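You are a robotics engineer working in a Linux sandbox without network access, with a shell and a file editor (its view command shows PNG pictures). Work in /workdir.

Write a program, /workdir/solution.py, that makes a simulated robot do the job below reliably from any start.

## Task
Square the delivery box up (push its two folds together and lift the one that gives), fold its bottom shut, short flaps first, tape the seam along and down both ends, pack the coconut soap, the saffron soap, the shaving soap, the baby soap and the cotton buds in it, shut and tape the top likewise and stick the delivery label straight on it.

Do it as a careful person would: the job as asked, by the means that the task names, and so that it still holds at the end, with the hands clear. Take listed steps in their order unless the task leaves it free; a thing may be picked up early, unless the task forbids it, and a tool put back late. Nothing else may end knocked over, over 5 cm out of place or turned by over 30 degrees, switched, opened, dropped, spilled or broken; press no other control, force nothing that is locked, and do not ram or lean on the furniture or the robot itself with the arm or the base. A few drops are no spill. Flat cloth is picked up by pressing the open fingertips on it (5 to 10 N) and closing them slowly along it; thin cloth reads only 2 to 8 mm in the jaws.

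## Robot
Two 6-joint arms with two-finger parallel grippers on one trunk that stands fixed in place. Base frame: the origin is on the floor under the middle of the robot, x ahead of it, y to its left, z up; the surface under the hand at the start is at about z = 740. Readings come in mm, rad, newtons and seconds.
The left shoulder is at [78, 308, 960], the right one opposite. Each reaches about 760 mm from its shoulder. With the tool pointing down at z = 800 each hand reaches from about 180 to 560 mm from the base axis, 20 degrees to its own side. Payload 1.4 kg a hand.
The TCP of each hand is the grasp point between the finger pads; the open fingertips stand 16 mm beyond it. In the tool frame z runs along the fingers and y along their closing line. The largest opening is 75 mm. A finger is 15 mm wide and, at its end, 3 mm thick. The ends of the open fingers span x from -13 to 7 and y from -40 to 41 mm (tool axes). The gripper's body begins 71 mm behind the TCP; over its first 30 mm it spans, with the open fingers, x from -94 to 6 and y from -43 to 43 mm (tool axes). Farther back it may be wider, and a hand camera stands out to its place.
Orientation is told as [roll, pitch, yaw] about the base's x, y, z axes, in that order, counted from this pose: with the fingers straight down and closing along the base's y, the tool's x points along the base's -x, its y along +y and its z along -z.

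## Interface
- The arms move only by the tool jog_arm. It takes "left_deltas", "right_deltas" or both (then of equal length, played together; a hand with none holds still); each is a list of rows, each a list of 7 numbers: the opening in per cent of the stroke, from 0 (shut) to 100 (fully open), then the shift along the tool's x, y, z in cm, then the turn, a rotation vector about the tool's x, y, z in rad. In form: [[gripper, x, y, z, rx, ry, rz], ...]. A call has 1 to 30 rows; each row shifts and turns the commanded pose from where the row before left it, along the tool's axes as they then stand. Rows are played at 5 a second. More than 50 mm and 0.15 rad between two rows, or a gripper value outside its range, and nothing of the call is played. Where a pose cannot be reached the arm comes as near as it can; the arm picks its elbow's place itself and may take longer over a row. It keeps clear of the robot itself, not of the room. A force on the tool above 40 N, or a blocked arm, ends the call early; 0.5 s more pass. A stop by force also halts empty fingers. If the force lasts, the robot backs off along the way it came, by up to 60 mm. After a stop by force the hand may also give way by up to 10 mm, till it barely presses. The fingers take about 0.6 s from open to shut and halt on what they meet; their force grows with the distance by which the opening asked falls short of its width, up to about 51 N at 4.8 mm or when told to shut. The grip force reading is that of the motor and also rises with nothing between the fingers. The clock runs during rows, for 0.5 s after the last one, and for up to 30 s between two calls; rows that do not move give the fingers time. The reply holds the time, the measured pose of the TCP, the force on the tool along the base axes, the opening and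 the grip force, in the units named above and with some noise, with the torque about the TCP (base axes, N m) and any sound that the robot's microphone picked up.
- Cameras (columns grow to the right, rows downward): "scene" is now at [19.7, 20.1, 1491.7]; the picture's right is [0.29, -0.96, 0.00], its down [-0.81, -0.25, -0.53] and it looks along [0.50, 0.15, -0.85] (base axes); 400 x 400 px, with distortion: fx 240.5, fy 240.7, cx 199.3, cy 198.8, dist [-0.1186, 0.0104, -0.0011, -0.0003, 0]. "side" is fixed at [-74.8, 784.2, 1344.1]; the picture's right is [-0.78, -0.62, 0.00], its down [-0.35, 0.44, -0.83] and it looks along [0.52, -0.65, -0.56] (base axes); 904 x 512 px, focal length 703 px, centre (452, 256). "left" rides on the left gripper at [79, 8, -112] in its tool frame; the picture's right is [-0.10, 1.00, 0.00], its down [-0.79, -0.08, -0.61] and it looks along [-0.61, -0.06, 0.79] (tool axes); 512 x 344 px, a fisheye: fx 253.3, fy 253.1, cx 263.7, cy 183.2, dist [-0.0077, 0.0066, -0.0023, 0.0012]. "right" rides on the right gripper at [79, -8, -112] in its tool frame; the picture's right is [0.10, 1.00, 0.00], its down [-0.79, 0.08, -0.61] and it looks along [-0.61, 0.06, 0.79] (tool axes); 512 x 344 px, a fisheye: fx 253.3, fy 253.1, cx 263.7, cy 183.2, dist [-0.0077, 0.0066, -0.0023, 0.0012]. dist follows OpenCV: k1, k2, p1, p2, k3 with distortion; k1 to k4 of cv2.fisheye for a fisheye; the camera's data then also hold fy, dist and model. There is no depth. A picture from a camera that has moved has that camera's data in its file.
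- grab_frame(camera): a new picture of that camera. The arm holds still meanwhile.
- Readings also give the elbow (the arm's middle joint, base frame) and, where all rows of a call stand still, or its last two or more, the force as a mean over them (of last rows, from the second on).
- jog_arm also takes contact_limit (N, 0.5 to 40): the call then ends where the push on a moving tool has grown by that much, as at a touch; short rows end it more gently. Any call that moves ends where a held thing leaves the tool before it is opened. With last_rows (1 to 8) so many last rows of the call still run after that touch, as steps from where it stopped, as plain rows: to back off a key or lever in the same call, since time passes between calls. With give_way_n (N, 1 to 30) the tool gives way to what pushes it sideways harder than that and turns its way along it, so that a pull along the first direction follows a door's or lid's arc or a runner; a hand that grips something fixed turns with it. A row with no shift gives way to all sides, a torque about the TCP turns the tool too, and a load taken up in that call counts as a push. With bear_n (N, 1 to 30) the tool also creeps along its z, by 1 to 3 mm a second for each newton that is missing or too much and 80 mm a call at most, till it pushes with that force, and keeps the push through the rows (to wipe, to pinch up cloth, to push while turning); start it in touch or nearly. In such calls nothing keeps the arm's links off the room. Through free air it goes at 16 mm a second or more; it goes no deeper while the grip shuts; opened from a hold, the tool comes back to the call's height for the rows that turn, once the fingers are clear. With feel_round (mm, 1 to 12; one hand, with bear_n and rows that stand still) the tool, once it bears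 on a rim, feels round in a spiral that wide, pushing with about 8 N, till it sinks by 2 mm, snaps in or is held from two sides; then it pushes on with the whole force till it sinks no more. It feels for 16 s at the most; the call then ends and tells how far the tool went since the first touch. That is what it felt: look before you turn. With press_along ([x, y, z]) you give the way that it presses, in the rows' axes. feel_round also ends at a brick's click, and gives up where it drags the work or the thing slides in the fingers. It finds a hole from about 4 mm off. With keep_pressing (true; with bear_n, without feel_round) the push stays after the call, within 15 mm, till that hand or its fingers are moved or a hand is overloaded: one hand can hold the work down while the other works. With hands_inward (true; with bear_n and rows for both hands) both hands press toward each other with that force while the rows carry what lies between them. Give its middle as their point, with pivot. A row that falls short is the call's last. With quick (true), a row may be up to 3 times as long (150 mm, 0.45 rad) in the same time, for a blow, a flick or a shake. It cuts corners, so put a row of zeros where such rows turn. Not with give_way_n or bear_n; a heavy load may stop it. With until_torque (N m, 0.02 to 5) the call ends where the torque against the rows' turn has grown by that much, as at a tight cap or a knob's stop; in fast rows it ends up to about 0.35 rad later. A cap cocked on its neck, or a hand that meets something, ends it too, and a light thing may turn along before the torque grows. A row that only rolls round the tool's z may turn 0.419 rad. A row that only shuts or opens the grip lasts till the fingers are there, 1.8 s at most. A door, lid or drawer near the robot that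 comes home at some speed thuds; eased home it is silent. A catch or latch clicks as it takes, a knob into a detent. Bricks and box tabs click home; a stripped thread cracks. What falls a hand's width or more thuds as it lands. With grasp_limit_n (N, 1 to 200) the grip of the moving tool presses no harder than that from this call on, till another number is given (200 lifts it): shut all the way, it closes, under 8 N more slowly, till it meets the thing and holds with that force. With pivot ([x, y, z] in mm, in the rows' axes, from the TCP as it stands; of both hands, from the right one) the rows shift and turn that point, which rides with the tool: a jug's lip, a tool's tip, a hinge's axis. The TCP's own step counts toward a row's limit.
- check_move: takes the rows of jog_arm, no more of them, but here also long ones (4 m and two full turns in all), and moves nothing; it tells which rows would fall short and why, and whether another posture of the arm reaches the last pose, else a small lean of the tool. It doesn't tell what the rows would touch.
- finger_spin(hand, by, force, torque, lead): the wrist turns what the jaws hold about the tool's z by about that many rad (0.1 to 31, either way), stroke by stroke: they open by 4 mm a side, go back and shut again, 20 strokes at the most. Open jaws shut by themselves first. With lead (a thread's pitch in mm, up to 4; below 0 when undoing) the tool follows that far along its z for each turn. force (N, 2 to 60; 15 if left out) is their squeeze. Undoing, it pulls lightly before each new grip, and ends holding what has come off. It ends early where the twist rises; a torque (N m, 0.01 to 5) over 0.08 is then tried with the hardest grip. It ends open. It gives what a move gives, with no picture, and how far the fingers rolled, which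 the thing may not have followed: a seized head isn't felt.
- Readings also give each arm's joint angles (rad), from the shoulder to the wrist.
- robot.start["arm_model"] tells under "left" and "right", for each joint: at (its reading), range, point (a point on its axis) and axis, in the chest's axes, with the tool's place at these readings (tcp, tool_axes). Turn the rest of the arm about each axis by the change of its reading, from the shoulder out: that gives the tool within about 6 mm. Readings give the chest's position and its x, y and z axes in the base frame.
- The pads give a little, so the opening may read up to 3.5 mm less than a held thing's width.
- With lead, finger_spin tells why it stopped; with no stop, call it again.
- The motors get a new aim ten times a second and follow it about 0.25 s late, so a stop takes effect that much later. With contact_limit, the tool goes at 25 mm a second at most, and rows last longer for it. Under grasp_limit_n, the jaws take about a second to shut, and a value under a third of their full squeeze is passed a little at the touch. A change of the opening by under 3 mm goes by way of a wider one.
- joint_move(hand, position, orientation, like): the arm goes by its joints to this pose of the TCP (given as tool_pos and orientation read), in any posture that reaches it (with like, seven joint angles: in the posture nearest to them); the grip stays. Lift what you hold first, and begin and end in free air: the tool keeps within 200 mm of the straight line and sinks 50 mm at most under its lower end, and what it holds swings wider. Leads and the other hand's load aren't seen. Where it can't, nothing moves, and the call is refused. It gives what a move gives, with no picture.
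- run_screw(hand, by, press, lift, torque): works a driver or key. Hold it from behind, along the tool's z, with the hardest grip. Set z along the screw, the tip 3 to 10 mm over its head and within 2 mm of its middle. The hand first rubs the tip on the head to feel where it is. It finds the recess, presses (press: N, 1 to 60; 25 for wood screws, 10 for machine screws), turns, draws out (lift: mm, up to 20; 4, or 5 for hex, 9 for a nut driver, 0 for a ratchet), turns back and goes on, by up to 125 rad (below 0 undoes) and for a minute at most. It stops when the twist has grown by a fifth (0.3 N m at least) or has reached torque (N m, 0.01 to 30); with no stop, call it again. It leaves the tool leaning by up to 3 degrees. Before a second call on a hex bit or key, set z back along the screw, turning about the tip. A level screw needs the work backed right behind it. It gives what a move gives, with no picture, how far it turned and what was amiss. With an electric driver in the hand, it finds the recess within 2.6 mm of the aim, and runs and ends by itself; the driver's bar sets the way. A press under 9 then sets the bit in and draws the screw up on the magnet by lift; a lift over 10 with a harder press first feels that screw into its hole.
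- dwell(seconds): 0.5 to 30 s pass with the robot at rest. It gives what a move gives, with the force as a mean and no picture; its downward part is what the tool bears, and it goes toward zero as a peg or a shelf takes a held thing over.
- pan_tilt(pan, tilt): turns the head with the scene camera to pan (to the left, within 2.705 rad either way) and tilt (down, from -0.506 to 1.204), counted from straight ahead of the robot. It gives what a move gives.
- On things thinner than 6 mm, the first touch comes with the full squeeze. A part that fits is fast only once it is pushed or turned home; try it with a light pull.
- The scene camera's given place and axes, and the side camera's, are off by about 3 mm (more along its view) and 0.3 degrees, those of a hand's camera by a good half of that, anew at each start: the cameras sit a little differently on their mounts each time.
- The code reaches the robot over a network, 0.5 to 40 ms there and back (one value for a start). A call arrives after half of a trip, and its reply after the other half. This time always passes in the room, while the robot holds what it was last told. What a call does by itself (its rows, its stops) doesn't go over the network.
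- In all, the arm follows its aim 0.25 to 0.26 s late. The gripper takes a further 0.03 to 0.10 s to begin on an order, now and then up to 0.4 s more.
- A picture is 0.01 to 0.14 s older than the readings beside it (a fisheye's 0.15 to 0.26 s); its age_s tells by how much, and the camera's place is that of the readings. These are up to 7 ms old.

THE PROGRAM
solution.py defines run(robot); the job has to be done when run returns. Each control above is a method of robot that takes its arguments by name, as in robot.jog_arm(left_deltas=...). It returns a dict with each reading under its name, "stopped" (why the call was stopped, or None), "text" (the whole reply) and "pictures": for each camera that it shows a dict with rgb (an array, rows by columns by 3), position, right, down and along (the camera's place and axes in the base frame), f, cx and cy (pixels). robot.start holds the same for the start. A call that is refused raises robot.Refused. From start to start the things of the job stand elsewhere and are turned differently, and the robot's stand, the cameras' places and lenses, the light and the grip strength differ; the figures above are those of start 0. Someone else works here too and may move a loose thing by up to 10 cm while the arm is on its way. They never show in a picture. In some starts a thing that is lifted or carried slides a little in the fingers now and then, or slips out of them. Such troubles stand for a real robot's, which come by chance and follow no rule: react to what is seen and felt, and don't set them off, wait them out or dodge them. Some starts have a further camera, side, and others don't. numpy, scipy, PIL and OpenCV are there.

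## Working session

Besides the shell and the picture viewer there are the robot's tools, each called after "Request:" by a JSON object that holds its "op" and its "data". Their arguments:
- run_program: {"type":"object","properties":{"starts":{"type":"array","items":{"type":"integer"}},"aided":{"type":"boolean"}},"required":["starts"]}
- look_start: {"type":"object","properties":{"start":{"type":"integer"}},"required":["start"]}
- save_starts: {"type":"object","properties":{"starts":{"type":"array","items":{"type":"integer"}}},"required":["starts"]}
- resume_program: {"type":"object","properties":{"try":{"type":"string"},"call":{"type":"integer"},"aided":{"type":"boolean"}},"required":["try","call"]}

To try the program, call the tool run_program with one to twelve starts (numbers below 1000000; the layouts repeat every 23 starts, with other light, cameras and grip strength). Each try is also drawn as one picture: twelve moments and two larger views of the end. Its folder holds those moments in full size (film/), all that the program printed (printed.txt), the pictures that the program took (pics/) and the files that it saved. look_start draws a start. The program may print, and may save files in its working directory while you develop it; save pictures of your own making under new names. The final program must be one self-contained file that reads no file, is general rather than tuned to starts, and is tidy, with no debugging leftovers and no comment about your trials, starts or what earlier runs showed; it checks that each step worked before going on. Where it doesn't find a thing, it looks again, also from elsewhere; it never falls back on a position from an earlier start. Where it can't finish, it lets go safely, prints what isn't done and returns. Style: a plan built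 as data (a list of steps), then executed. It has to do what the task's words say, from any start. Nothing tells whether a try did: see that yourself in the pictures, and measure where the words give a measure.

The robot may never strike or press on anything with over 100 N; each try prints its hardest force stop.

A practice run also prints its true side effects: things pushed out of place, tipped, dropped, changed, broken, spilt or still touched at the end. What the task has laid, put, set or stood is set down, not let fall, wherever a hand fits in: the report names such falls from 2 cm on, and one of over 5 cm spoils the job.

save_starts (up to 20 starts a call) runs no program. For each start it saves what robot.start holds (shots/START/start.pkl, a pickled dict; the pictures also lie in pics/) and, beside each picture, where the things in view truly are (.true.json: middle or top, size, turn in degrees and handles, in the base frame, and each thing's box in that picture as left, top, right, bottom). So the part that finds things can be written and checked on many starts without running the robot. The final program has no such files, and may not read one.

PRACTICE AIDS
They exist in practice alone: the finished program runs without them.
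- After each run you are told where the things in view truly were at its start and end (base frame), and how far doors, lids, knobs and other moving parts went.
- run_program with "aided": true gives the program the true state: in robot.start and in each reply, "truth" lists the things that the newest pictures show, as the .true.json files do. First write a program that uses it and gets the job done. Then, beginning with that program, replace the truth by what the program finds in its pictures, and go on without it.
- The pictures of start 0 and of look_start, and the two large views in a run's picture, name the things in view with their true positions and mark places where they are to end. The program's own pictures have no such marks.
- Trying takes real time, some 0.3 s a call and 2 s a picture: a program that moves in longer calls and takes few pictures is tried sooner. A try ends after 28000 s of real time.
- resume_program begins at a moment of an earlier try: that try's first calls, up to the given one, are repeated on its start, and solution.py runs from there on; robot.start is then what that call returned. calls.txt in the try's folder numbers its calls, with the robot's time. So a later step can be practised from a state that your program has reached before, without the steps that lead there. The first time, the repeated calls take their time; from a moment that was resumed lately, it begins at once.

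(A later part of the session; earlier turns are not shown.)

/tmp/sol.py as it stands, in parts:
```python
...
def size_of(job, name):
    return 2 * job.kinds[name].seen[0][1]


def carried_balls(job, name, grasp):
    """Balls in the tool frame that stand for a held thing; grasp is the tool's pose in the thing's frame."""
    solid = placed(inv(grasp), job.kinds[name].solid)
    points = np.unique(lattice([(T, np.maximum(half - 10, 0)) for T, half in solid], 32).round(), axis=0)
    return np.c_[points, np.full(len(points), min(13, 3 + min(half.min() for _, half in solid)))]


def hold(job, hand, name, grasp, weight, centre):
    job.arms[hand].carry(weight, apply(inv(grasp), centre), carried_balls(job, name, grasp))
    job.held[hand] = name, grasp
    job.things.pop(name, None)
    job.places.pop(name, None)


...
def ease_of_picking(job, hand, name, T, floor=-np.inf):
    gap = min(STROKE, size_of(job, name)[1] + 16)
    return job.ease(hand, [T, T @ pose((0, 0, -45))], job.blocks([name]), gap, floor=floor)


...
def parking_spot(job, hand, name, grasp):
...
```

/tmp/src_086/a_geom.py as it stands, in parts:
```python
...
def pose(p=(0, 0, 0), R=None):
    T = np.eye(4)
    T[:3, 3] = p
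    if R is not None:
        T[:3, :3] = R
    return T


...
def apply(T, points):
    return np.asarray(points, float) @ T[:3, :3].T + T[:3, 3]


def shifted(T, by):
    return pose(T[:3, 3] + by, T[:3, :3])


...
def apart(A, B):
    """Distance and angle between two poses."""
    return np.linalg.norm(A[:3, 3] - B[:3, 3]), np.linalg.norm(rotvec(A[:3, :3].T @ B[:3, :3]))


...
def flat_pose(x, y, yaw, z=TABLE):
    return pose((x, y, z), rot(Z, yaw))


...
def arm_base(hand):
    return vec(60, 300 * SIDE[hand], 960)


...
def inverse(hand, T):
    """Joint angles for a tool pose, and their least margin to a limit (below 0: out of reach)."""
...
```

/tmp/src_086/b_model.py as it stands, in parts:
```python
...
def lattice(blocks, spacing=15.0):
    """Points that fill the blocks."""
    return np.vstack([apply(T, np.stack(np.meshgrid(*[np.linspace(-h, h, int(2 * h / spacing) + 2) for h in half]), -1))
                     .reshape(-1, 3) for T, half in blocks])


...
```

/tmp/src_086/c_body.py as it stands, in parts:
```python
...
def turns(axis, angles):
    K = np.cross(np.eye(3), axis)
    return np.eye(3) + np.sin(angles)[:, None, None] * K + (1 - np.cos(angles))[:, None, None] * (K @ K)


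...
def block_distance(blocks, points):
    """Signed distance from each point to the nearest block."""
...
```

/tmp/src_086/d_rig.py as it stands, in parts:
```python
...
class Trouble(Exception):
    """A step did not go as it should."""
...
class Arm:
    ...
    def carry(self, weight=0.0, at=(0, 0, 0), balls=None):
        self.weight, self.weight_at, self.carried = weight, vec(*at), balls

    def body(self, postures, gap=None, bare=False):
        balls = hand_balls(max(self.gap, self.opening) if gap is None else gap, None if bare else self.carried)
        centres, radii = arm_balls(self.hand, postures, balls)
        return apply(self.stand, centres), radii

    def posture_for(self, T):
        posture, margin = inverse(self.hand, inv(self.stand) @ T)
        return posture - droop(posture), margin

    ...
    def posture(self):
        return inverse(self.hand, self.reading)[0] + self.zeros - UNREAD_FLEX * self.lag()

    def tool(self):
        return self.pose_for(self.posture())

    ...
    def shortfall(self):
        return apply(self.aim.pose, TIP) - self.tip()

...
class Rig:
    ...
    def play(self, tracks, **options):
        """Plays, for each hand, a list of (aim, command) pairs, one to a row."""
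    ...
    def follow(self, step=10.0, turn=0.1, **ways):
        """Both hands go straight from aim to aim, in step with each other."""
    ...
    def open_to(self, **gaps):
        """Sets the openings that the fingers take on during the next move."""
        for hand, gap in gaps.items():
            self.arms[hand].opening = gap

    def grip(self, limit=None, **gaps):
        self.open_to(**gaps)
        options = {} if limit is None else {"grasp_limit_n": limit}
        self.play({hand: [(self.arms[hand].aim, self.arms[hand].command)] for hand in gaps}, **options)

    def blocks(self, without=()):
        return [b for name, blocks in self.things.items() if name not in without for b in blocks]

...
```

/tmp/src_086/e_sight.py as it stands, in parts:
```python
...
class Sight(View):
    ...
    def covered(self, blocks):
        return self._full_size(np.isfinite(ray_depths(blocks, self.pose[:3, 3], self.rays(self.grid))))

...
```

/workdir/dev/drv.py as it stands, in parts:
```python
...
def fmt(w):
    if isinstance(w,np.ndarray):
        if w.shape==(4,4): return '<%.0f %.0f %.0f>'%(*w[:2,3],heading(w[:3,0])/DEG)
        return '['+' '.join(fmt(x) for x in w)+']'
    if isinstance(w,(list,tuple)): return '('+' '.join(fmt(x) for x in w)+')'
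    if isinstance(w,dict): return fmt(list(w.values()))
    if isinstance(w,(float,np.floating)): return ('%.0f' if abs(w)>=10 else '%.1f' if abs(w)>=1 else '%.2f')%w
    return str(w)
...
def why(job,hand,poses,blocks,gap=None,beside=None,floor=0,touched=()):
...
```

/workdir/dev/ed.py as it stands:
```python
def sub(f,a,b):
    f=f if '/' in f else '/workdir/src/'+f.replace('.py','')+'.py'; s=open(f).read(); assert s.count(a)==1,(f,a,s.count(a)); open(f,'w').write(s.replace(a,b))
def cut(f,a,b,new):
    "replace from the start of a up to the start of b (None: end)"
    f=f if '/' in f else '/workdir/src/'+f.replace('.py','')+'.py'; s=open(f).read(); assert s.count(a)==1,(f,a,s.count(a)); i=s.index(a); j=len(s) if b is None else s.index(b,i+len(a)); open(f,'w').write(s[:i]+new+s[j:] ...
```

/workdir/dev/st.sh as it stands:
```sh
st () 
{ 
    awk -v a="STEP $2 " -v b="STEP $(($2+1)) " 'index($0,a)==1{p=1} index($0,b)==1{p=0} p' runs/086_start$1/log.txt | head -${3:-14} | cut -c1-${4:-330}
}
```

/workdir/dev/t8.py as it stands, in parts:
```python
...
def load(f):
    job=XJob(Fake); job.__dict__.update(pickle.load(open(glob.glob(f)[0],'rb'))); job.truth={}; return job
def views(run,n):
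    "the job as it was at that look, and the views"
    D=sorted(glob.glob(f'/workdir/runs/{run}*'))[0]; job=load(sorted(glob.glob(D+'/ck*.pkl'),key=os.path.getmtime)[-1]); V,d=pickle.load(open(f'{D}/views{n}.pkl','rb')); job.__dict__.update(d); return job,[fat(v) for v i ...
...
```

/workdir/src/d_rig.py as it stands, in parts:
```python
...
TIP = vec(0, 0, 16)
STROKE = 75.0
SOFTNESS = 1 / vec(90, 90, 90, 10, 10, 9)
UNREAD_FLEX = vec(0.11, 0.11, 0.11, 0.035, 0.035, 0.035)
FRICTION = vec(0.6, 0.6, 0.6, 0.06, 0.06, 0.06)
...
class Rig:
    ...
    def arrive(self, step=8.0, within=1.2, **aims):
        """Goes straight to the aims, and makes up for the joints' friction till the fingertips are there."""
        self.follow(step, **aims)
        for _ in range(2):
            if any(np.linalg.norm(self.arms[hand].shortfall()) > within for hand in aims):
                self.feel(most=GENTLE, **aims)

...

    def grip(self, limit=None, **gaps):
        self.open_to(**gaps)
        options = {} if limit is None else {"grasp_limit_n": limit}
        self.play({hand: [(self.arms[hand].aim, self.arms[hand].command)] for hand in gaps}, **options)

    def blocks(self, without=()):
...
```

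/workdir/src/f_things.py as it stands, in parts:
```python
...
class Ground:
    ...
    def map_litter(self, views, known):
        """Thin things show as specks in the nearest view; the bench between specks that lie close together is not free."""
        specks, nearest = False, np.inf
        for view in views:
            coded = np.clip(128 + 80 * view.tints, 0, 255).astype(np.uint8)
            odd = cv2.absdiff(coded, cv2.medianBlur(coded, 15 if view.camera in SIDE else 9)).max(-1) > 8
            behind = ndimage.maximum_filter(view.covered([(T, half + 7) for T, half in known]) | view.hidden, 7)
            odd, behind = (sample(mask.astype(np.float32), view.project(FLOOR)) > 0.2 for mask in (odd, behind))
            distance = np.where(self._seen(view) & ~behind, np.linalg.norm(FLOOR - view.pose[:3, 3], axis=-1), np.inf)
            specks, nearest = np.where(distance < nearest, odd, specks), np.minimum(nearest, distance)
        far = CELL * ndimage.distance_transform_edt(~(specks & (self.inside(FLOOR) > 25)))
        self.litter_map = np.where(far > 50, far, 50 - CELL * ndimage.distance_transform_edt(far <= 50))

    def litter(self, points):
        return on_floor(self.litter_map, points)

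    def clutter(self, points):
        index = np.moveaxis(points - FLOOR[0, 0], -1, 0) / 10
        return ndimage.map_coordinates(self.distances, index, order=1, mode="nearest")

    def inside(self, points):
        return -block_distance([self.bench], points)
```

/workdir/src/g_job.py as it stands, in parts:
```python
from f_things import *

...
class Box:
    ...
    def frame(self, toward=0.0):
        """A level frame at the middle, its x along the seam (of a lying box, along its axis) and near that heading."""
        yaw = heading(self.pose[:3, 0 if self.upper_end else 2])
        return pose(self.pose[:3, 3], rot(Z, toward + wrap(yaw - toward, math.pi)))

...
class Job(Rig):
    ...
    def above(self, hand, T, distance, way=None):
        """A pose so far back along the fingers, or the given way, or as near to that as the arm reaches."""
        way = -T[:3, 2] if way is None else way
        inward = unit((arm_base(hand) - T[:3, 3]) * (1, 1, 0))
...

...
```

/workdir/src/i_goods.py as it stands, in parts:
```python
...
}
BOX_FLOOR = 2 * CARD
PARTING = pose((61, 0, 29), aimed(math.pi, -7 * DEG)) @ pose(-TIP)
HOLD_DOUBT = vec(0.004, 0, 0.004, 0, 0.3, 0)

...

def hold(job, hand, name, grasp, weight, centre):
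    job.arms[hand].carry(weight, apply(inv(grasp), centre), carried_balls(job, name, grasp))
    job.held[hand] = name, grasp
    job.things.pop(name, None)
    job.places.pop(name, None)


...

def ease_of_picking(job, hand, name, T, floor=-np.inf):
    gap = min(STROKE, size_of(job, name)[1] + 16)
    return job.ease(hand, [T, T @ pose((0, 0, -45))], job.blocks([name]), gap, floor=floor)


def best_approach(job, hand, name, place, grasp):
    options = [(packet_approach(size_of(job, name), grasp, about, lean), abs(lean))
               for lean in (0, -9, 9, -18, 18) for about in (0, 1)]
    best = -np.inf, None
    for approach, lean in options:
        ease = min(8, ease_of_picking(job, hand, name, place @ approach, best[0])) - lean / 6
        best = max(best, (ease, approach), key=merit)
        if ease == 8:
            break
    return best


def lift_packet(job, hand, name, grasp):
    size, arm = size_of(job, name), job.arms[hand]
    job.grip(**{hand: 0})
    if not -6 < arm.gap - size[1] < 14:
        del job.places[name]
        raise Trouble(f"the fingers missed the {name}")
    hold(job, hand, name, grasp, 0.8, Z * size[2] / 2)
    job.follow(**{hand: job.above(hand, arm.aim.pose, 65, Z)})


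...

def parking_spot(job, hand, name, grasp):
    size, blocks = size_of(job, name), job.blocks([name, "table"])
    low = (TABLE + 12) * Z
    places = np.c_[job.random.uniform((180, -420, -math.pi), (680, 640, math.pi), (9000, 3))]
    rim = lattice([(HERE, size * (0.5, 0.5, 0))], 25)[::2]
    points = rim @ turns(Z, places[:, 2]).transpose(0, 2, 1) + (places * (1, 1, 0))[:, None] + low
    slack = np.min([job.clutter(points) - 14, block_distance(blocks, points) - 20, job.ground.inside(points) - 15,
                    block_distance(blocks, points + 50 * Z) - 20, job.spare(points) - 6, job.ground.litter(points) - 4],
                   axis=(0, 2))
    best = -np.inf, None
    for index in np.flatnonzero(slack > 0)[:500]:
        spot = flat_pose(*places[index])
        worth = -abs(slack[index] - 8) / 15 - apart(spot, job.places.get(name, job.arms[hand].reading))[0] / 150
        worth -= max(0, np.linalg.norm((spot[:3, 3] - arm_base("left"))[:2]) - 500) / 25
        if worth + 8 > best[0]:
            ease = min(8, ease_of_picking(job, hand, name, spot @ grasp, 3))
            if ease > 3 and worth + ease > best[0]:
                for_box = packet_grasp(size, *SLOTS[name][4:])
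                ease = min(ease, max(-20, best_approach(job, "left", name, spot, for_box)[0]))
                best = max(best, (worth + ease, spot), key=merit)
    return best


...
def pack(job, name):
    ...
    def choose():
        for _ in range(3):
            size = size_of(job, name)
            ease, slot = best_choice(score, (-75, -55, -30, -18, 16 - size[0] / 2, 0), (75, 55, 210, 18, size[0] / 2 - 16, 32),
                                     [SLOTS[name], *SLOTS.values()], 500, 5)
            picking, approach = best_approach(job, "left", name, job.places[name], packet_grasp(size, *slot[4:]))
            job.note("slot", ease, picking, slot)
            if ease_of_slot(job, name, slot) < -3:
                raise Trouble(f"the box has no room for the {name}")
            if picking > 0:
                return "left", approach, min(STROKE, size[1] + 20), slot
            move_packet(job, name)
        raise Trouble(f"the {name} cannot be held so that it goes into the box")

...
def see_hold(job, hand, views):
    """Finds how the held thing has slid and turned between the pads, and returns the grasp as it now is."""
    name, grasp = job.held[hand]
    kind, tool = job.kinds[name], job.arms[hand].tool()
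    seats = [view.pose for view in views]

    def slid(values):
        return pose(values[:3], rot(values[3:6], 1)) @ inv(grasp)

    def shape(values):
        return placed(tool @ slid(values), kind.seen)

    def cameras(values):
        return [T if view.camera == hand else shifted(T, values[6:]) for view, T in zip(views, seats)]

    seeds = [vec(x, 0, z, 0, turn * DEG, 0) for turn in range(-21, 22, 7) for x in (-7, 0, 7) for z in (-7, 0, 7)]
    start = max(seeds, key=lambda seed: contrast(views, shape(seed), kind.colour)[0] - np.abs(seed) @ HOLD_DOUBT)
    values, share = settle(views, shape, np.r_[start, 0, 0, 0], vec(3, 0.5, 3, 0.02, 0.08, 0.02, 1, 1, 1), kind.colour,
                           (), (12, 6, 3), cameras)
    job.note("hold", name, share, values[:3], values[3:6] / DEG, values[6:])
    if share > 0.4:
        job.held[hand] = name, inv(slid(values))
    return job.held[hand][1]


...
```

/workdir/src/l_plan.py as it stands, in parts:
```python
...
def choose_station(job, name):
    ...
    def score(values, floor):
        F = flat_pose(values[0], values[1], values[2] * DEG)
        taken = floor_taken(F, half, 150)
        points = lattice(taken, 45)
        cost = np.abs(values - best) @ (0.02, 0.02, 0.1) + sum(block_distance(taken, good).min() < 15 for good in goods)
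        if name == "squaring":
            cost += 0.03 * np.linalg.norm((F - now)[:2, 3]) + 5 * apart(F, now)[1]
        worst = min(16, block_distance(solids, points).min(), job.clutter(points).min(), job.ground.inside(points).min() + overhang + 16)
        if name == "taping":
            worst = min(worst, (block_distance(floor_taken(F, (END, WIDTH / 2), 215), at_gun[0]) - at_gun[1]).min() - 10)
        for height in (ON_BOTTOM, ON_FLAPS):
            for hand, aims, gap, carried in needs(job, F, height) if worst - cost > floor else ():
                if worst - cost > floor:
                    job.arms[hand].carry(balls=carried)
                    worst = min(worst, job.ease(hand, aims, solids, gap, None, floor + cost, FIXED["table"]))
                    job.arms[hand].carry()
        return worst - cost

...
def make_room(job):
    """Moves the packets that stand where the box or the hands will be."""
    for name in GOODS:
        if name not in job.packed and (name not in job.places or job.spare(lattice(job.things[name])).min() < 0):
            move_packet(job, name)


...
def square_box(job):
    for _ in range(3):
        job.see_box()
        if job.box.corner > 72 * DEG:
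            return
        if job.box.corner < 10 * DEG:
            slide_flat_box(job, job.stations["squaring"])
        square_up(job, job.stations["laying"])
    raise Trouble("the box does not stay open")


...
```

View /workdir/view/a.jpg

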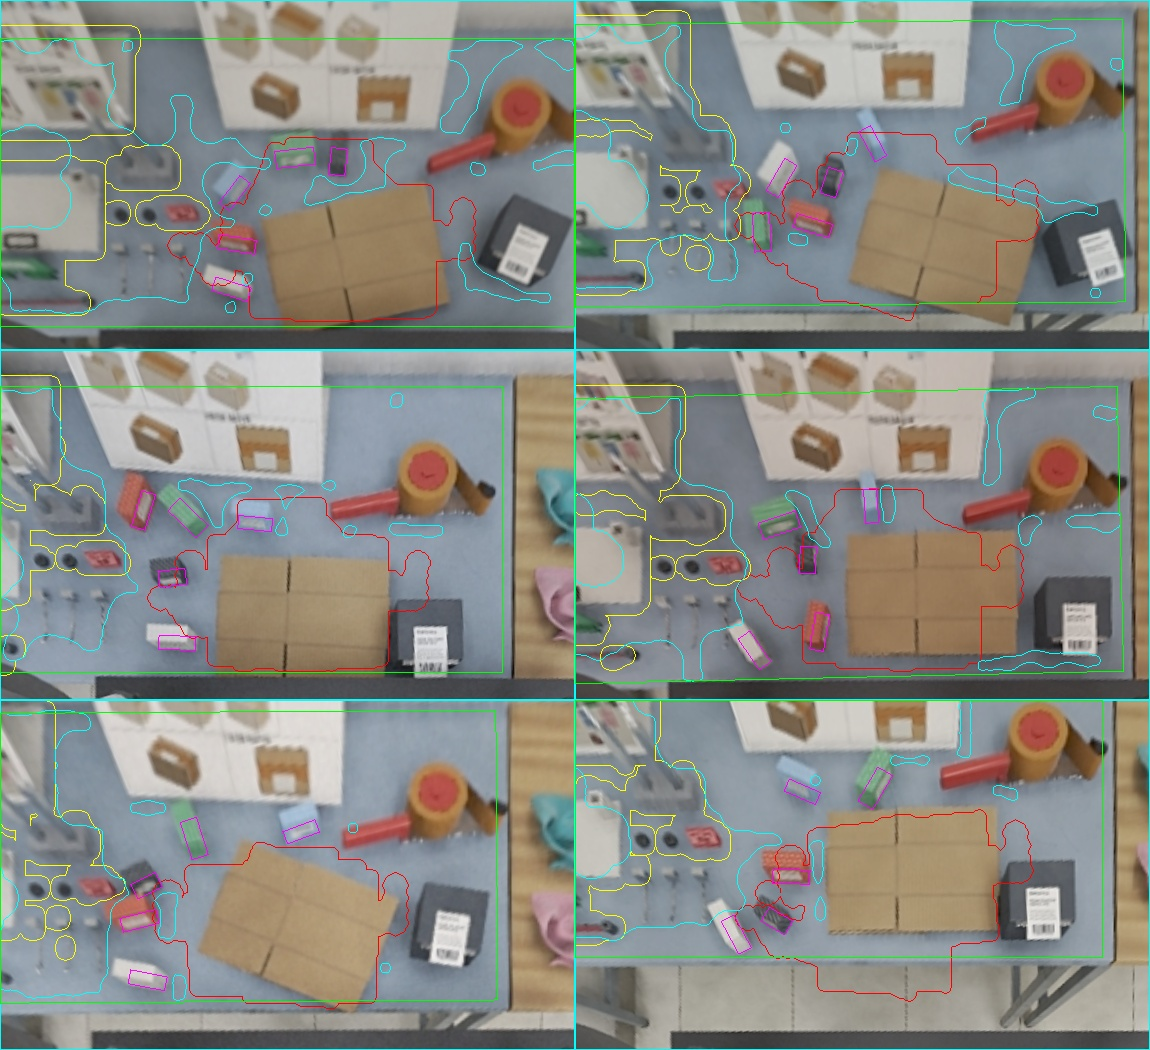

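```bash
cd /workdir; cat > /tmp/t.py <<'EOF'
from t8 import *
for st in (7,9):
    job=load(f'/workdir/runs/086_start{st}/ck2.pkl')
    for name,(needs,half,*_) in STATIONS.items():
        for hand,aims,gap,carried in needs(job,job.stations[name],ON_FLAPS):
            arm=job.arms[hand]; arm.carry(balls=carried)
            c,r=arm.body(np.array([arm.posture_for(a.pose)[0] for a in aims]),gap); arm.carry()
            lo=c[...,2]-r-TABLE
            if hand=='left' and lo.min()<62:
                k=np.argwhere(lo<62); j=max(k,key=lambda ij:c[ij[0],ij[1],1]+r[ij[1]])
                print(st,name,fmt(job.stations[name]),len(k),'min',lo.min().round(),'outermost',j,c[j[0],j[1]].round(),r[j[1]],lo[j[0],j[1]].round())
EOF
dev/py /tmp/t.py; grep -h " tip " runs/086_start*/log.txt | cut -c1-100
```

```text
7 folding <380 21 90> 1 min 60.0 outermost [ 0 37] [447. 257. 813.] 13.0 60.0
7 packing <379 110 70> 65 min 31.0 outermost [ 0 20] [354. 180. 792.] 3.0 49.0
7 laying <384 100 0> 18 min 36.0 outermost [ 1 44] [398. 357. 812.] 16.0 56.0
7 squaring <389 37 -0> 68 min 2.0 outermost [ 0 18] [467. 259. 812.] 13.0 59.0
9 folding <349 -23 90> 1 min 60.0 outermost [ 0 37] [414. 213. 813.] 13.0 60.0
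9 packing <400 80 70> 65 min 31.0 outermost [ 0 20] [376. 149. 792.] 3.0 49.0
9 laying <346 83 0> 18 min 36.0 outermost [ 1 44] [358. 339. 812.] 16.0 56.0
9 squaring <346 11 1> 68 min 2.0 outermost [ 0 18] [419. 235. 812.] 13.0 59.0
   163 tip 17 [6.1 8.6 75 50 -0.87 59 50 -0.01] 
   152 tip 19 [4.9 25 81 58 -0.85 62 50 -0.90] 
   204 tip 16 [-9.8 25 75 55 -0.59 60 47 -1.0] 
   123 tip 16 [-15 25 72 57 -1.0 60 48 -0.96] 
   181 tip 16 [17 22 69 54 -0.96 50 50 -0.96] 
   377 tip 20 [2.2 -2.0 66 49 -0.84 42 60 -0.74] 
   386 tip 23 [-10 -6.9 67 45 -1.0 61 49 -1.0] 
   179 tip 14 [-2.2 25 70 57 -0.67 56 48 -0.93] 
   373 tip 20 [8.0 25 71 62 -0.77 62 50 -0.76] 
   382 tip 20 [-0.29 24 78 59 -0.60 71 46 -0.93] 
   182 tip 14 [5.0 25 74 54 -0.90 57 47 -0.84] 
   179 tip 14 [6.7 25 72 61 -0.76 56 48 -0.92] 
   435 tip 15 [6.2 18 78 63 -1.0 59 51 -0.92] 
   444 tip 21 [-4.5 -0.42 71 61 -1.0 67 40 -0.70] 
   177 tip 15 [2.5 25 65 59 -0.68 48 47 -0.98] 
   155 tip 7.0 [1.5 2.3 71 49 -1.0 62 41 0.52] 
```

```bash
cd /workdir; cat > /tmp/e1.py <<'EOF'
from ed import *
f='l_plan'
sub(f,'''        if name == "squaring":
            cost += 0.03''','''        cost += 0.05 * max(0, 350 - job.clutter(F[None, :3, 3])[0])
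        if name == "squaring":
            cost += 0.03''')
f='f_things'
sub(f,'''            coded = np.clip(128 + 80 * view.tints, 0, 255).astype(np.uint8)
            odd = cv2.absdiff(coded, cv2.medianBlur(coded, 15 if view.camera in SIDE else 9)).max(-1) > 8
            behind = ndimage.maximum_filter(view.covered([(T, half + 7) for T, half in known]) | view.hidden, 7)
''','''            coded = np.clip(128 + 80 * view.tints, 0, 255).astype(np.uint8)
            odd = cv2.absdiff(coded, cv2.medianBlur(coded, 11)).max(-1) > 9
            behind = view.covered([(T, half + 8) for T, half in known]) | view.hidden
            behind = ndimage.maximum_filter(behind, 13 if view.camera in SIDE else 5)
''')
EOF
rm view/a.jpg; dev/py /tmp/e1.py && time dev/py dev/pk.py 086 9 7 2 22
```

```text
real	0m41.984s
user	0m41.186s
sys	0m0.309s
```

View /workdir/view/a.jpg

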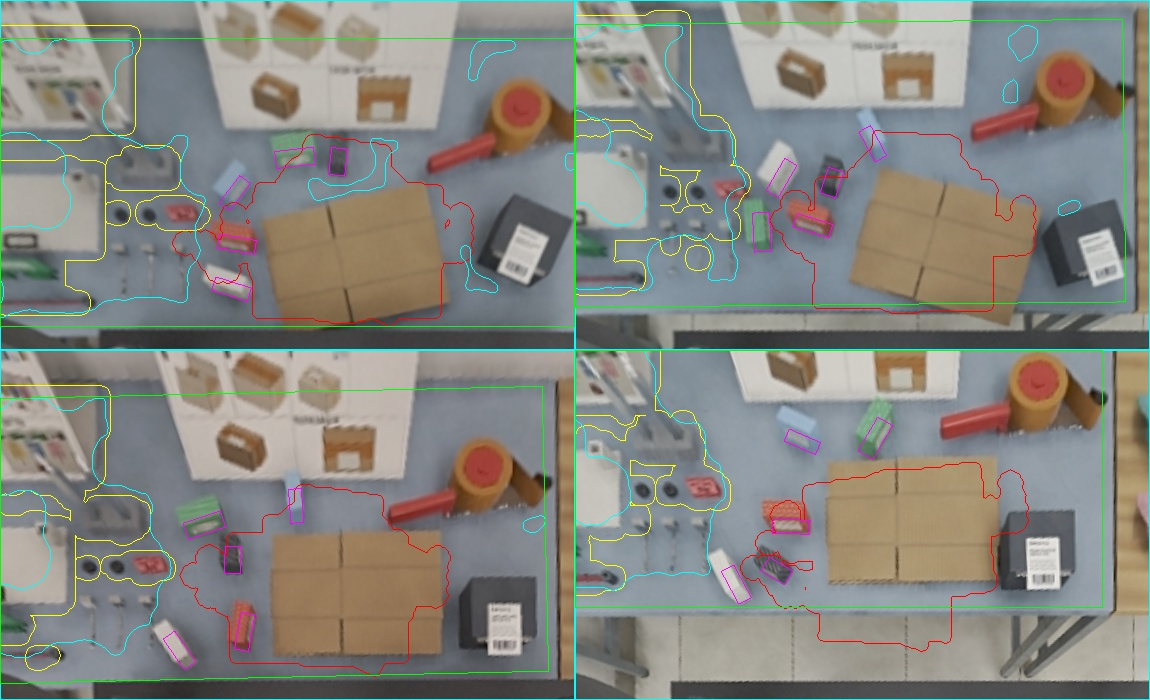

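```bash
cd /workdir; . dev/st.sh; st 3 17 40 230; st 2 17 14 230; st 21 17 24 200 | grep -i "crack\|!"
```

```text
STEP 17 call 680 t 1058: pack the cotton buds 
   680 slot 5.5 0.39 [-50 28 180 -6.0 4.0 4.0] 
   683 close look cotton buds 0.74 (1.0 0.03) | err [1 2] 1 
   688 close look cotton buds 0.92 (0.49 0.02) | err [1 2] 0 
   693 close look cotton buds 0.89 (6.9 0.05) | err [0 1] 1 
   694 TROUBLE the fingers missed the cotton buds pack:310 lift_packet:134 
   702 box 0.55 [107 1 38 88 0 0 0 0] | err [-12 -6 -101] c=90 
   709 cotton buds 0.78 <625 210 58> 
   712 cotton buds 0.81 <619 213 53> | err [0 -1] -1 
   712 swing (29 10 25 -534) left 
   717 TROUBLE the fingers missed the flap pack:301 bring_box:254 swing_box:221 pinch:197 
   724 box 0.62 [-1 3 1 90 0 0 0 3] | err [-14 -1 -101] c=90 
   724 swing (29 8 22 -562) left 
   729 TROUBLE the fingers missed the flap pack:301 bring_box:254 swing_box:221 pinch:197 
   735 box 0.62 [0 0 0 90 0 0 0 3] | err [-14 -1 -101] c=90 
   735 swing (29 8 22 -562) left 
   740 TROUBLE the fingers missed the flap pack:301 bring_box:254 swing_box:221 pinch:197 
FAILED step 17 call 740: Trouble('the fingers missed the flap') attempt:230 pack:301 bring_box:254 swing_box:221 pinch:197 
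STEP 17 call 603 t 966: pack the cotton buds 
   603 slot 5.3 8.0 [-50 28 180 -6.0 4.0 4.0] 
   606 close look cotton buds 0.91 (2.2 0.01) | err [-2 4] 0 
   611 close look cotton buds 0.93 (0.77 0.01) | err [-1 4] 0 
   616 close look cotton buds 0.88 (0.30 0.00) | err [-2 4] 0 
  ! 617 jog_arm ['heard: crack'] [-0.00 -0.00 -0.01 0.01 0.00 0.00] 
   617 TROUBLE the fingers missed the cotton buds pack:310 lift_packet:134 
   625 box 0.92 [1 0 0 89 0 0 1 0] | err [2 1 0] c=89 
   632 cotton buds 0.72 <498 291 109> | err [-3 2] 1 
   637 box 0.95 [-1 -1 0 89] | err [-1 0 0] c=89 
   637 packed coconut soap 0.72 (0.83 0.00) <50 58 0> 
   637 packed saffron soap 0.71 (0.71 0.01) <50 -47 3> 
   637 packed shaving soap 0.65 (0.91 0.00) <-45 -20 179> 
   637 packed baby soap 0.90 (0.50 0.00) <51 2 0> | err [-1 0 0] c=89 
  ! 621 jog_arm ['heard: crack'] [-0.01 -0.01 0.02 -0.01 -0.00 -0.00] 
```

```bash
cd /workdir; sed -n '690,703p' runs/086_start3/calls.txt | cut -c1-200; cat > /tmp/t.py <<'EOF'
from t8 import *
ims=[]
for n in (680,683,693,702):
    job,V=views('086_start3',n); print(n,[v.camera for v in V],job.arms['left'].gap,fmt(job.arms['left'].tool()[:3,3]),fmt(job.box.frame()),fmt(job.arms['left'].lag()))
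    a=job.arms['left']; print(why(job,'left',[a.tool()],job.blocks(['cotton buds'])))
    for v in V[:2]: ims.append(cv2.resize(v.rgb,(400,300)))
cv2.imwrite('view/a.jpg',np.vstack([np.hstack(ims[:3]),np.hstack(ims[3:6])])[...,::-1])
EOF
dev/py /tmp/t.py
```

```text
690 1070.2 s jog_arm
691 1071.0 s jog_arm
692 1072.3 s dwell
693 1072.3 s grab_frame
694 1073.5 s jog_arm
695 1074.7 s jog_arm
696 1076.8 s jog_arm
697 1084.0 s jog_arm
698 1087.0 s jog_arm
699 1088.3 s dwell
700 1088.3 s grab_frame
701 1088.4 s grab_frame
702 1088.5 s grab_frame
703 1103.5 s jog_arm
680 ['scene', 'left', 'right'] 75.0 [425 167 980] <402 114 71> [-0.00 -0.02 0.03 -0.02 0.01 0.00]
l 9:q4
683 ['left'] 74.9 [570 226 883] <401 114 71> [0.01 0.01 0.02 -0.01 0.00 0.01]
l 4:q6
693 ['left'] 55.7 [645 214 812] <401 114 71> [0.01 0.02 0.06 0.07 -0.01 -0.00]
l 3:q6
702 ['scene', 'left', 'right'] 0.0 [306 305 997] <401 114 71> [0.02 0.02 -0.01 0.04 0.00 0.05]
l 36:q4
```

View /workdir/view/a.jpg

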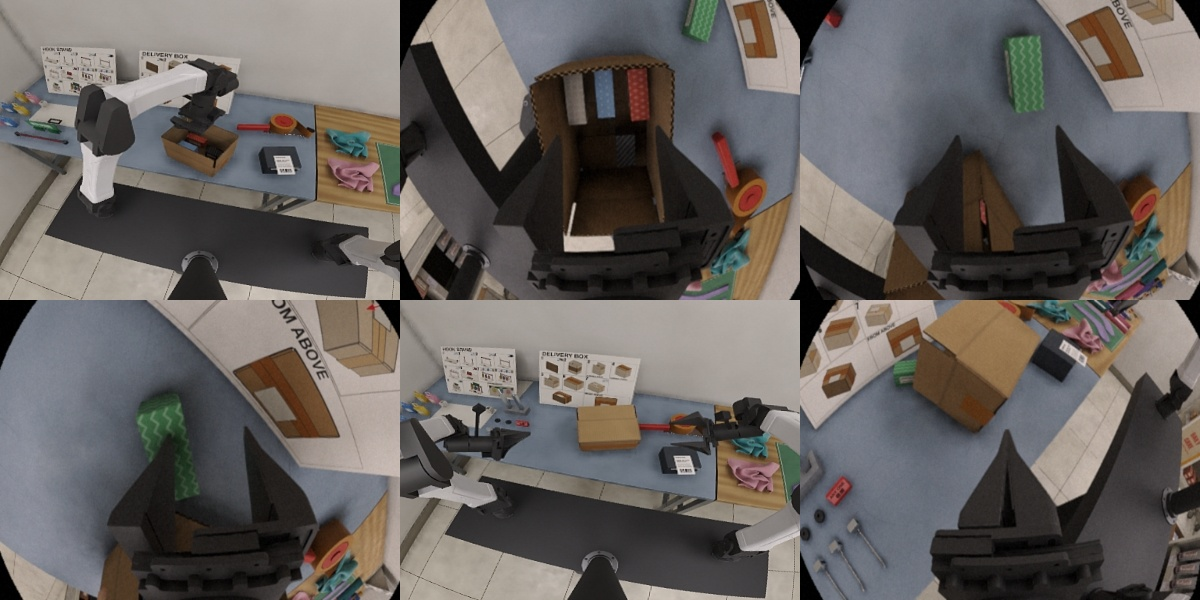

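```bash
cd /workdir; cat > /tmp/t.py <<'EOF'
from t8 import *
for n in (683,688,693):
    job,V=views('086_start3',n); a=job.arms['left']
    for T in (a.tool(),a.aim.pose):
        q=a.posture_for(T)[0]; c,r=a.body(q); d=block_distance(job.box.blocks,c[0])-r; print(n,fmt(T[:3,3]),fmt(q),'box',d.min().round(),d.argmin(),len(d),c[0][d.argmin()].round())
    print('   cmd',fmt(inverse('left',a.command)[0]),fmt(a.zeros/DEG), fmt(a.aim.trim),fmt(T[:3,2]),fmt(T[:3,1]))
print(fmt(job.places['cotton buds']) if 'cotton buds' in job.places else fmt(job.things['cotton buds'][0][0]))
EOF
dev/py /tmp/t.py; ls runs/086_start3/pics | awk -F_ '$1>=690 && $1<=702' | head; ls runs/086_start3/pics | tail -3
```

```text
683 [570 226 883] [-0.22 0.76 1.2 0.97 -0.01 2.0] box 7.0 37 86 [471. 200. 930.]
683 [564 231 870] [-0.21 0.77 1.3 0.96 -0.01 2.0] box -4.0 37 86 [466. 205. 919.]
   cmd [-0.21 0.75 1.3 0.94 -0.01 2.1] [0.00 1.0 -0.30 1.3 0.12 -0.93] [0.00 0.00 0.00 0.00 0.00 0.00] [0.17 -0.04 -0.99] [0.77 -0.62 0.16]
688 [657 209 896] [-0.21 1.0 0.80 0.95 -0.02 2.0] box 46.0 37 86 [558. 176. 929.]
688 [615 222 821] [-0.21 1.1 0.88 1.0 -0.00 2.0] box 10.0 41 86 [528. 179. 896.]
   cmd [-0.21 1.1 0.92 1.0 0.00 2.0] [0.00 1.0 -0.30 1.3 0.12 -0.93] [0.12 2.0 2.2 0.12 0.05 0.04] [0.17 -0.04 -0.99] [0.79 -0.60 0.16]
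693 [645 214 812] [-0.22 1.1 0.85 0.90 0.01 2.0] box 32.0 41 86 [550. 174. 877.]
693 [621 221 786] [-0.21 1.2 0.88 0.95 -0.00 2.0] box 14.0 37 86 [531. 187. 837.]
   cmd [-0.21 1.1 0.91 0.95 -0.01 2.0] [0.00 1.0 -0.30 1.3 0.12 -0.93] [0.23 0.24 2.2 0.20 -0.03 0.01] [0.17 -0.04 -0.99] [0.77 -0.61 0.16]
<620 218 52>
691_left.json
691_left.png
696_left.json
696_left.png
702_scene.json
702_scene.png
775_left.png
776_right.json
776_right.png
```

```bash
cd /workdir; cat > /tmp/t.py <<'EOF'
from t8 import *
ims=[]
for n in (112,122,127,140):
    job,V=views('086_start9',n); a=job.arms['left']; print(n,a.gap,fmt(a.tool()[:3,3]),fmt(a.aim.pose[:3,3]),{k[:3]:fmt(v) for k,v in job.places.items() if k in GOODS})
    ims.append(V[0].rgb)
cv2.imwrite('view/a.jpg',np.vstack([np.hstack(ims[:2]),np.hstack(ims[2:])])[...,::-1])
EOF
dev/py /tmp/t.py; sed -n '122,128p' runs/086_start9/calls.txt
```

```text
112 75.0 [503 29 858] [502 28 858] {'bab': '<465 231 143>', 'cot': '<535 111 96>', 'coc': '<236 252 112>', 'saf': '<264 341 -68>'}
122 51.9 [523 26 770] [524 25 775] {'bab': '<465 231 143>', 'cot': '<535 111 96>', 'coc': '<236 252 112>', 'saf': '<264 341 -68>'}
127 33.0 [546 257 837] [546 258 840] {'bab': '<465 231 143>', 'cot': '<535 111 96>', 'coc': '<236 252 112>', 'saf': '<264 341 -68>'}
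140 75.0 [465 233 866] [465 231 869] {'cot': '<535 111 96>', 'coc': '<236 252 112>', 'saf': '<264 341 -68>', 'sha': '<548 262 -115>'}
122 205.7 s grab_frame
123 206.8 s jog_arm
124 208.7 s jog_arm
125 211.9 s jog_arm
126 213.3 s dwell
127 213.3 s grab_frame
128 214.4 s jog_arm
```

View /workdir/view/a.jpg

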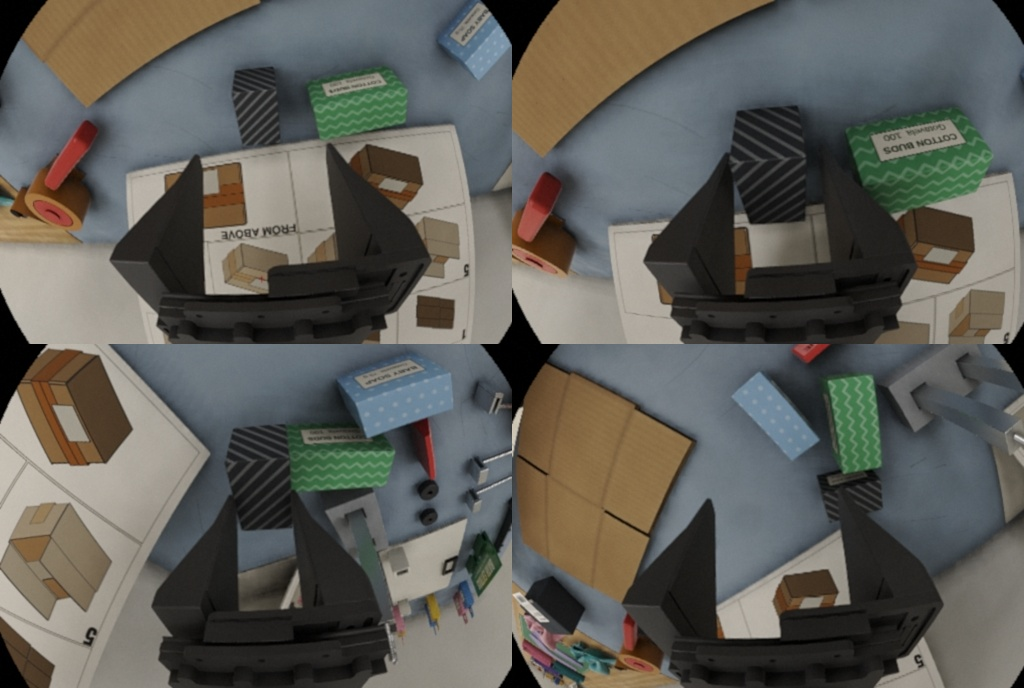

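```bash
cd /workdir; cat > /tmp/e1.py <<'EOF'
from ed import *
f='d_rig'
sub(f,'''        self.follow(step, **aims)
        for _ in range(2):
''','''        before = {hand: self.arms[hand].aim for hand in aims}
        self.follow(step, **aims)
        if any(np.linalg.norm(self.arms[hand].shortfall()) > 25 for hand in aims):
            self.follow(step, **before)
            raise Trouble("something holds a hand back")
        for _ in range(2):
''')
sub(f,'''    def grip(self, limit=None, **gaps):
        self.open_to(**gaps)
        options = {} if limit is None else {"grasp_limit_n": limit}
        self.play({hand: [(self.arms[hand].aim, self.arms[hand].command)] for hand in gaps}, **options)
''','''    def grip(self, limit=FULL_GRIP, **gaps):
        self.open_to(**gaps)
        self.play({hand: [(self.arms[hand].aim, self.arms[hand].command)] for hand in gaps}, grasp_limit_n=limit)
''')
sub(f,'STROKE = 75.0\n','STROKE = 75.0\nFULL_GRIP = 200\n')
f='i_goods'
sub(f,'''BOX_FLOOR = 2 * CARD
''','''BOX_FLOOR = 2 * CARD
PACKET_GRIP, FARTHEST_SLIDE = 22, 20.0
''')
sub(f,'''def hold(job, hand, name, grasp, weight, centre):
    job.arms[hand].carry(weight, apply(inv(grasp), centre), carried_balls(job, name, grasp))
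''','''def hold(job, hand, name, grasp, weight, centre):
    slides = (0, FARTHEST_SLIDE) if name in GOODS else (0,)
    balls = np.vstack([carried_balls(job, name, shifted(grasp, slide * Z)) for slide in slides])
    job.arms[hand].carry(weight, apply(inv(grasp), centre), balls)
''')
cut(f,'def ease_of_picking','def best_approach','''def ease_of_picking(job, hand, name, T, floor=-np.inf):
    """How comfortably the hand comes down to the pose T and goes up again; the box is given a wider berth."""
    blocks = job.blocks([name, "box"]) + [(middle, half + 10 * abs(job.box.upper_end)) for middle, half in job.box.blocks]
    ease = job.ease(hand, [T, T @ pose((0, 0, -40))], blocks, min(STROKE, size_of(job, name)[1] + 16), floor=floor)
    if ease <= floor:
        return ease
    return min(ease, job.ease(hand, [job.above(hand, T, 85), job.above(hand, T, 65, Z)], blocks, STROKE) + 4)


''')
sub(f,'''    job.grip(**{hand: 0})
    if not -6''','''    job.grip(PACKET_GRIP, **{hand: 0})
    if not -6''')
cut(f,'def parking_spot','''        if worth + 8 > best[0]:''','''def parking_spot(job, hand, name, grasp):
    """The best free place for a packet, and its worth; till the packing begins, it should be out of the work's way."""
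    def slack(points):
        return np.min([job.clutter(points) - 14, block_distance(blocks, points) - 20, job.ground.inside(points) - 15,
                       block_distance(blocks, points + 50 * Z) - 20, job.ground.litter(points) - 9, spare(points) + 18], axis=0)

    def spare(points):
        return job.spare(points) + 1000 * (job.box.upper_end == TOP)

    size, blocks = size_of(job, name), job.blocks([name, "table"])
    middles = job.random.uniform((180, -420, TABLE + 12), (680, 640, TABLE + 12), (80000, 3))
    middles = middles[slack(middles) > size[1] / 2 - 2]
    yaws = job.random.uniform(-math.pi, math.pi, len(middles))
    rims = lattice([(HERE, size * (0.5, 0.5, 0))], 25)[::2] @ turns(Z, yaws).transpose(0, 2, 1) + middles[:, None]
    slacks, best = slack(rims).min(1), (-np.inf, None)
    for index in np.flatnonzero(slacks > 0)[:1200]:
        spot, outside = flat_pose(*middles[index, :2], yaws[index]), spare(rims[index]).min() - 5
        worth = 1.3 * min(0, outside) - abs(min(slacks[index], outside) - 6) / 12
        worth -= apart(spot, job.places.get(name, job.arms[hand].reading))[0] / 150
        worth -= max(0, np.linalg.norm((spot[:3, 3] - arm_base("left"))[:2]) - 500) / 25
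''')
sub(f,'            if picking > 0:\n','            if picking > least:\n')
sub(f,'''        for _ in range(3):
            size = size_of(job, name)
''','''        for least in (2 * (job.failures < 2), 0, 0):
            size = size_of(job, name)
''')
sub(f,'for x in (-7, 0, 7) for z in (-7, 0, 7)]','for x in (-14, -7, 0, 7, 14)\n             for z in (-7, 0, 7, 14, 21)]')
f='l_plan'
sub(f,'''    for name in GOODS:
        if name not in job.packed and (name not in job.places or job.spare(lattice(job.things[name])).min() < 0):
''','''    for name in sorted(GOODS, key=lambda name: -job.places.get(name, HERE)[1, 3]):
        if name not in job.places or job.spare(lattice(job.things[name])).min() < -6 * job.failures:
''')
EOF
dev/py /tmp/e1.py; grep -n "grip(" src/k_label.py; . dev/st.sh; grep -H "gun lean" runs/086_start*/log.txt | cut -c6-60; st 6 7 16 220; cat > /tmp/t.py <<'EOF'
from t8 import *
L=pickle.load(open('dev/layouts.pkl','rb'))
print(type(L), list(L)[:3] if isinstance(L,dict) else len(L)); e=L[0]; print(type(e), list(e)[:40] if isinstance(e,dict) else e[:2])
EOF
dev/py /tmp/t.py
```

```text
086_start13/log.txt:   239 gun lean 50 
086_start16/log.txt:   226 gun lean 46 
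086_start18/log.txt:   280 gun lean 20 
086_start19/log.txt:   199 gun lean 42 
086_start2/log.txt:   256 gun lean 0.00 
086_start21/log.txt:   256 gun lean 10 
086_start21/log.txt:   767 gun lean 10 
086_start22/log.txt:   258 gun lean 32 
086_start3/log.txt:   256 gun lean 20 
086_start5/log.txt:   256 gun lean 4.0 
STEP 7 call 233 t 461: tape the bottom seam down its far end 
   237 close look gun 0.79 (10 0.00) | err [7 12] 1 
   241 close look gun 0.80 (0.67 0.00) | err [8 12] 1 
   246 close look gun 0.73 (1.2 0.02) | err [9 13] 2 
   251 close look gun 0.43 (17 0.16) | err [10 4] 19 
  ! 253 jog_arm stopped in row 3 (right hand): the force on the tool passed its limit at 40 N (the readings are from after the stop); the commanded pose is now the measured one [-0.07 0.06 -0.07 0.09 0.16 -0.13] 
   254 TROUBLE stopped in row 3 (right hand): the force on the tool passed its limit at 40 N (the readings are from after the stop); the commanded pose is now the measured one tape_far_end:205 ready_to_tape:174 take_gun:
   262 box 0.85 [-1 0 0 90 53 87 51 87] | err [2 0 1] f=53 r=88 b=53 l=88 c=89 
   266 close look gun 0.84 (8.6 0.31) | err [5 11] 1 
   270 close look gun 0.84 (2.9 0.01) | err [8 10] 2 
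   275 close look gun 0.68 (3.3 0.01) | err [11 9] 2 
   275 TROUBLE the right hand cannot reach [ 785. -129.  764.] tape_far_end:205 ready_to_tape:174 take_gun:50 reach_for:75 arrive:218 follow:204 order:108 
   283 box 0.88 [0 0 0 90 53 87 51 87] | err [2 0 1] f=53 r=88 b=53 l=88 c=89 
   287 close look gun 0.81 (2.7 0.00) | err [10 8] 2 
   292 close look gun 0.70 (2.7 0.01) | err [12 9] 3 
   292 TROUBLE the right hand cannot reach [ 785. -129.  764.] tape_far_end:205 ready_to_tape:174 take_gun:50 reach_for:75 arrive:218 follow:204 order:108 
<class 'dict'> [0, 1, 2]
<class 'dict'> ['box', 'gun', 'feeder', 'goods']
```

```bash
cd /workdir; cat > /tmp/t.py <<'EOF'
from t8 import *
L=pickle.load(open('dev/layouts.pkl','rb'))
for k,e in L.items(): print(k,fmt(e['box']),fmt(e['gun']),fmt(e['feeder']))
ims=[]
for st,n in ((6,241),(6,246),(6,251),(13,239),(16,226),(19,199)):
    job,V=views(f'086_start{st}',n); a=job.arms['right']; print(st,n,a.gap,fmt(a.tool()[:3,3]),fmt(a.aim.pose[:3,3]),fmt(a.aim.pose[:3,2]),fmt(a.posture()),fmt(a.lag()),why(job,'right',[a.tool(),a.aim.pose],job.blocks(['gun'])), fmt(a.stand[:3,3]),fmt(a.zeros/DEG))
    ims.append(cv2.resize(V[0].rgb,(400,270)))
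cv2.imwrite('view/a.jpg',np.vstack([np.hstack(ims[:3]),np.hstack(ims[3:])])[...,::-1])
EOF
dev/py /tmp/t.py; sed -n 1,134p src/k_label.py | grep -n "open_to\|grip"
```

```text
0 (359 105 -89) (616 -100 -70) (398 -125 -88)
1 (427 80 -103) (662 -122 -66) (460 -203 -84)
2 (360 -20 -90) (540 -186 -74) (301 -285 -90)
3 (478 87 -72) (644 -130 -72) (427 -172 -75)
4 (410 130 -90) (608 -82 -76) (351 -135 -90)
5 (303 94 -93) (498 -22 -90) (257 -144 -89)
6 (470 20 -86) (804 -198 -62) (576 -214 -96)
7 (358 -39 -106) (628 -226 -70) (342 -307 -72)
8 (460 -70 -90) (666 -276 -72) (401 -335 -90)
9 (327 -5.1 -78) (574 -278 -60) (347 -322 -114)
10 (401 17 -91) (624 -144 -68) (346 -264 -101)
11 (410 -20 -90) (606 -222 -74) (351 -285 -90)
12 (410 80 -90) (614 -140 -72) (351 -185 -90)
13 (476 59 -84) (750 -170 -66) (537 -254 -115)
14 (426 39 -92) (654 -180 -72) (416 -221 -72)
15 (510 130 -90) (702 -82 -72) (451 -135 -90)
16 (545 25 -63) (762 -190 -76) (508 -244 -80)
17 (410 80 -90) (610 -128 -68) (351 -185 -90)
18 (500 109 -80) (658 -126 -72) (438 -203 -95)
19 (533 104 -73) (730 -94 -72) (463 -180 -102)
20 (438 -9.0 -90) (680 -224 -72) (493 -291 -77)
21 (395 95 -112) (600 -130 -70) (373 -191 -99)
22 (505 27 -90) (716 -174 -72) (421 -208 -89)
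6 241 74.2 [713 -172 850] [697 -162 809] [0.77 0.34 -0.53] [0.22 1.1 1.3 -0.33 0.15 -1.7] [0.02 0.04 0.02 0.02 0.01 0.01] r 4:feeder/15 -29:feeder/15 [3.3 -3.9 -0.79] [-0.11 0.94 -0.26 -4.3 0.72 -5.8]
6 246 48.3 [737 -144 785] [736 -145 783] [0.77 0.35 -0.53] [0.25 1.3 0.96 -0.15 0.15 -1.7] [0.00 0.00 0.02 -0.00 0.01 0.01] r -6:feeder/56 -7:feeder/56 [3.3 -3.9 -0.79] [-0.11 0.94 -0.26 -4.3 0.72 -5.8]
6 251 48.3 [771 -131 774] [764 -133 764] [0.77 0.36 -0.53] [0.26 1.7 0.37 0.06 0.16 -1.7] [0.00 -0.05 0.06 0.00 -0.00 -0.01] r -2:reach -5:table/0 [3.3 -3.9 -0.79] [-0.11 0.94 -0.26 -4.3 0.72 -5.8]
13 239 48.0 [738 -123 775] [733 -125 764] [0.69 0.20 -0.69] [0.32 1.5 0.48 0.32 -0.03 -1.5] [-0.00 -0.02 0.07 -0.02 0.00 -0.00] r 1:reach -4:table/1 [11 10 2.7] [0.66 1.2 0.01 -2.4 -2.3 1.6]
16 226 47.8 [741 -136 774] [739 -137 764] [0.70 0.17 -0.69] [0.32 1.5 0.62 0.26 -0.07 -1.5] [-0.00 0.05 -0.04 0.03 0.01 -0.00] r 5:table/0 -4:table/1 [21 -2.9 -1.2] [-0.47 1.3 -0.07 -1.0 1.6 -0.08]
19 199 47.5 [707 -33 772] [705 -36 764] [0.64 0.18 -0.74] [0.50 1.5 0.50 0.43 -0.15 -1.4] [-0.01 0.04 -0.02 0.03 0.01 0.00] r 1:reach -4:table/1 [32 4.8 -0.88] [0.16 1.0 0.35 -0.03 0.57 -2.7]
45:    job.open_to(**{hand: STROKE})
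52:    job.open_to(**{hand: 36})
56:        job.open_to(**{hand: gap})
106:    job.open_to(**{helper: 45})
114:    job.open_to(**{hand: 12})
```

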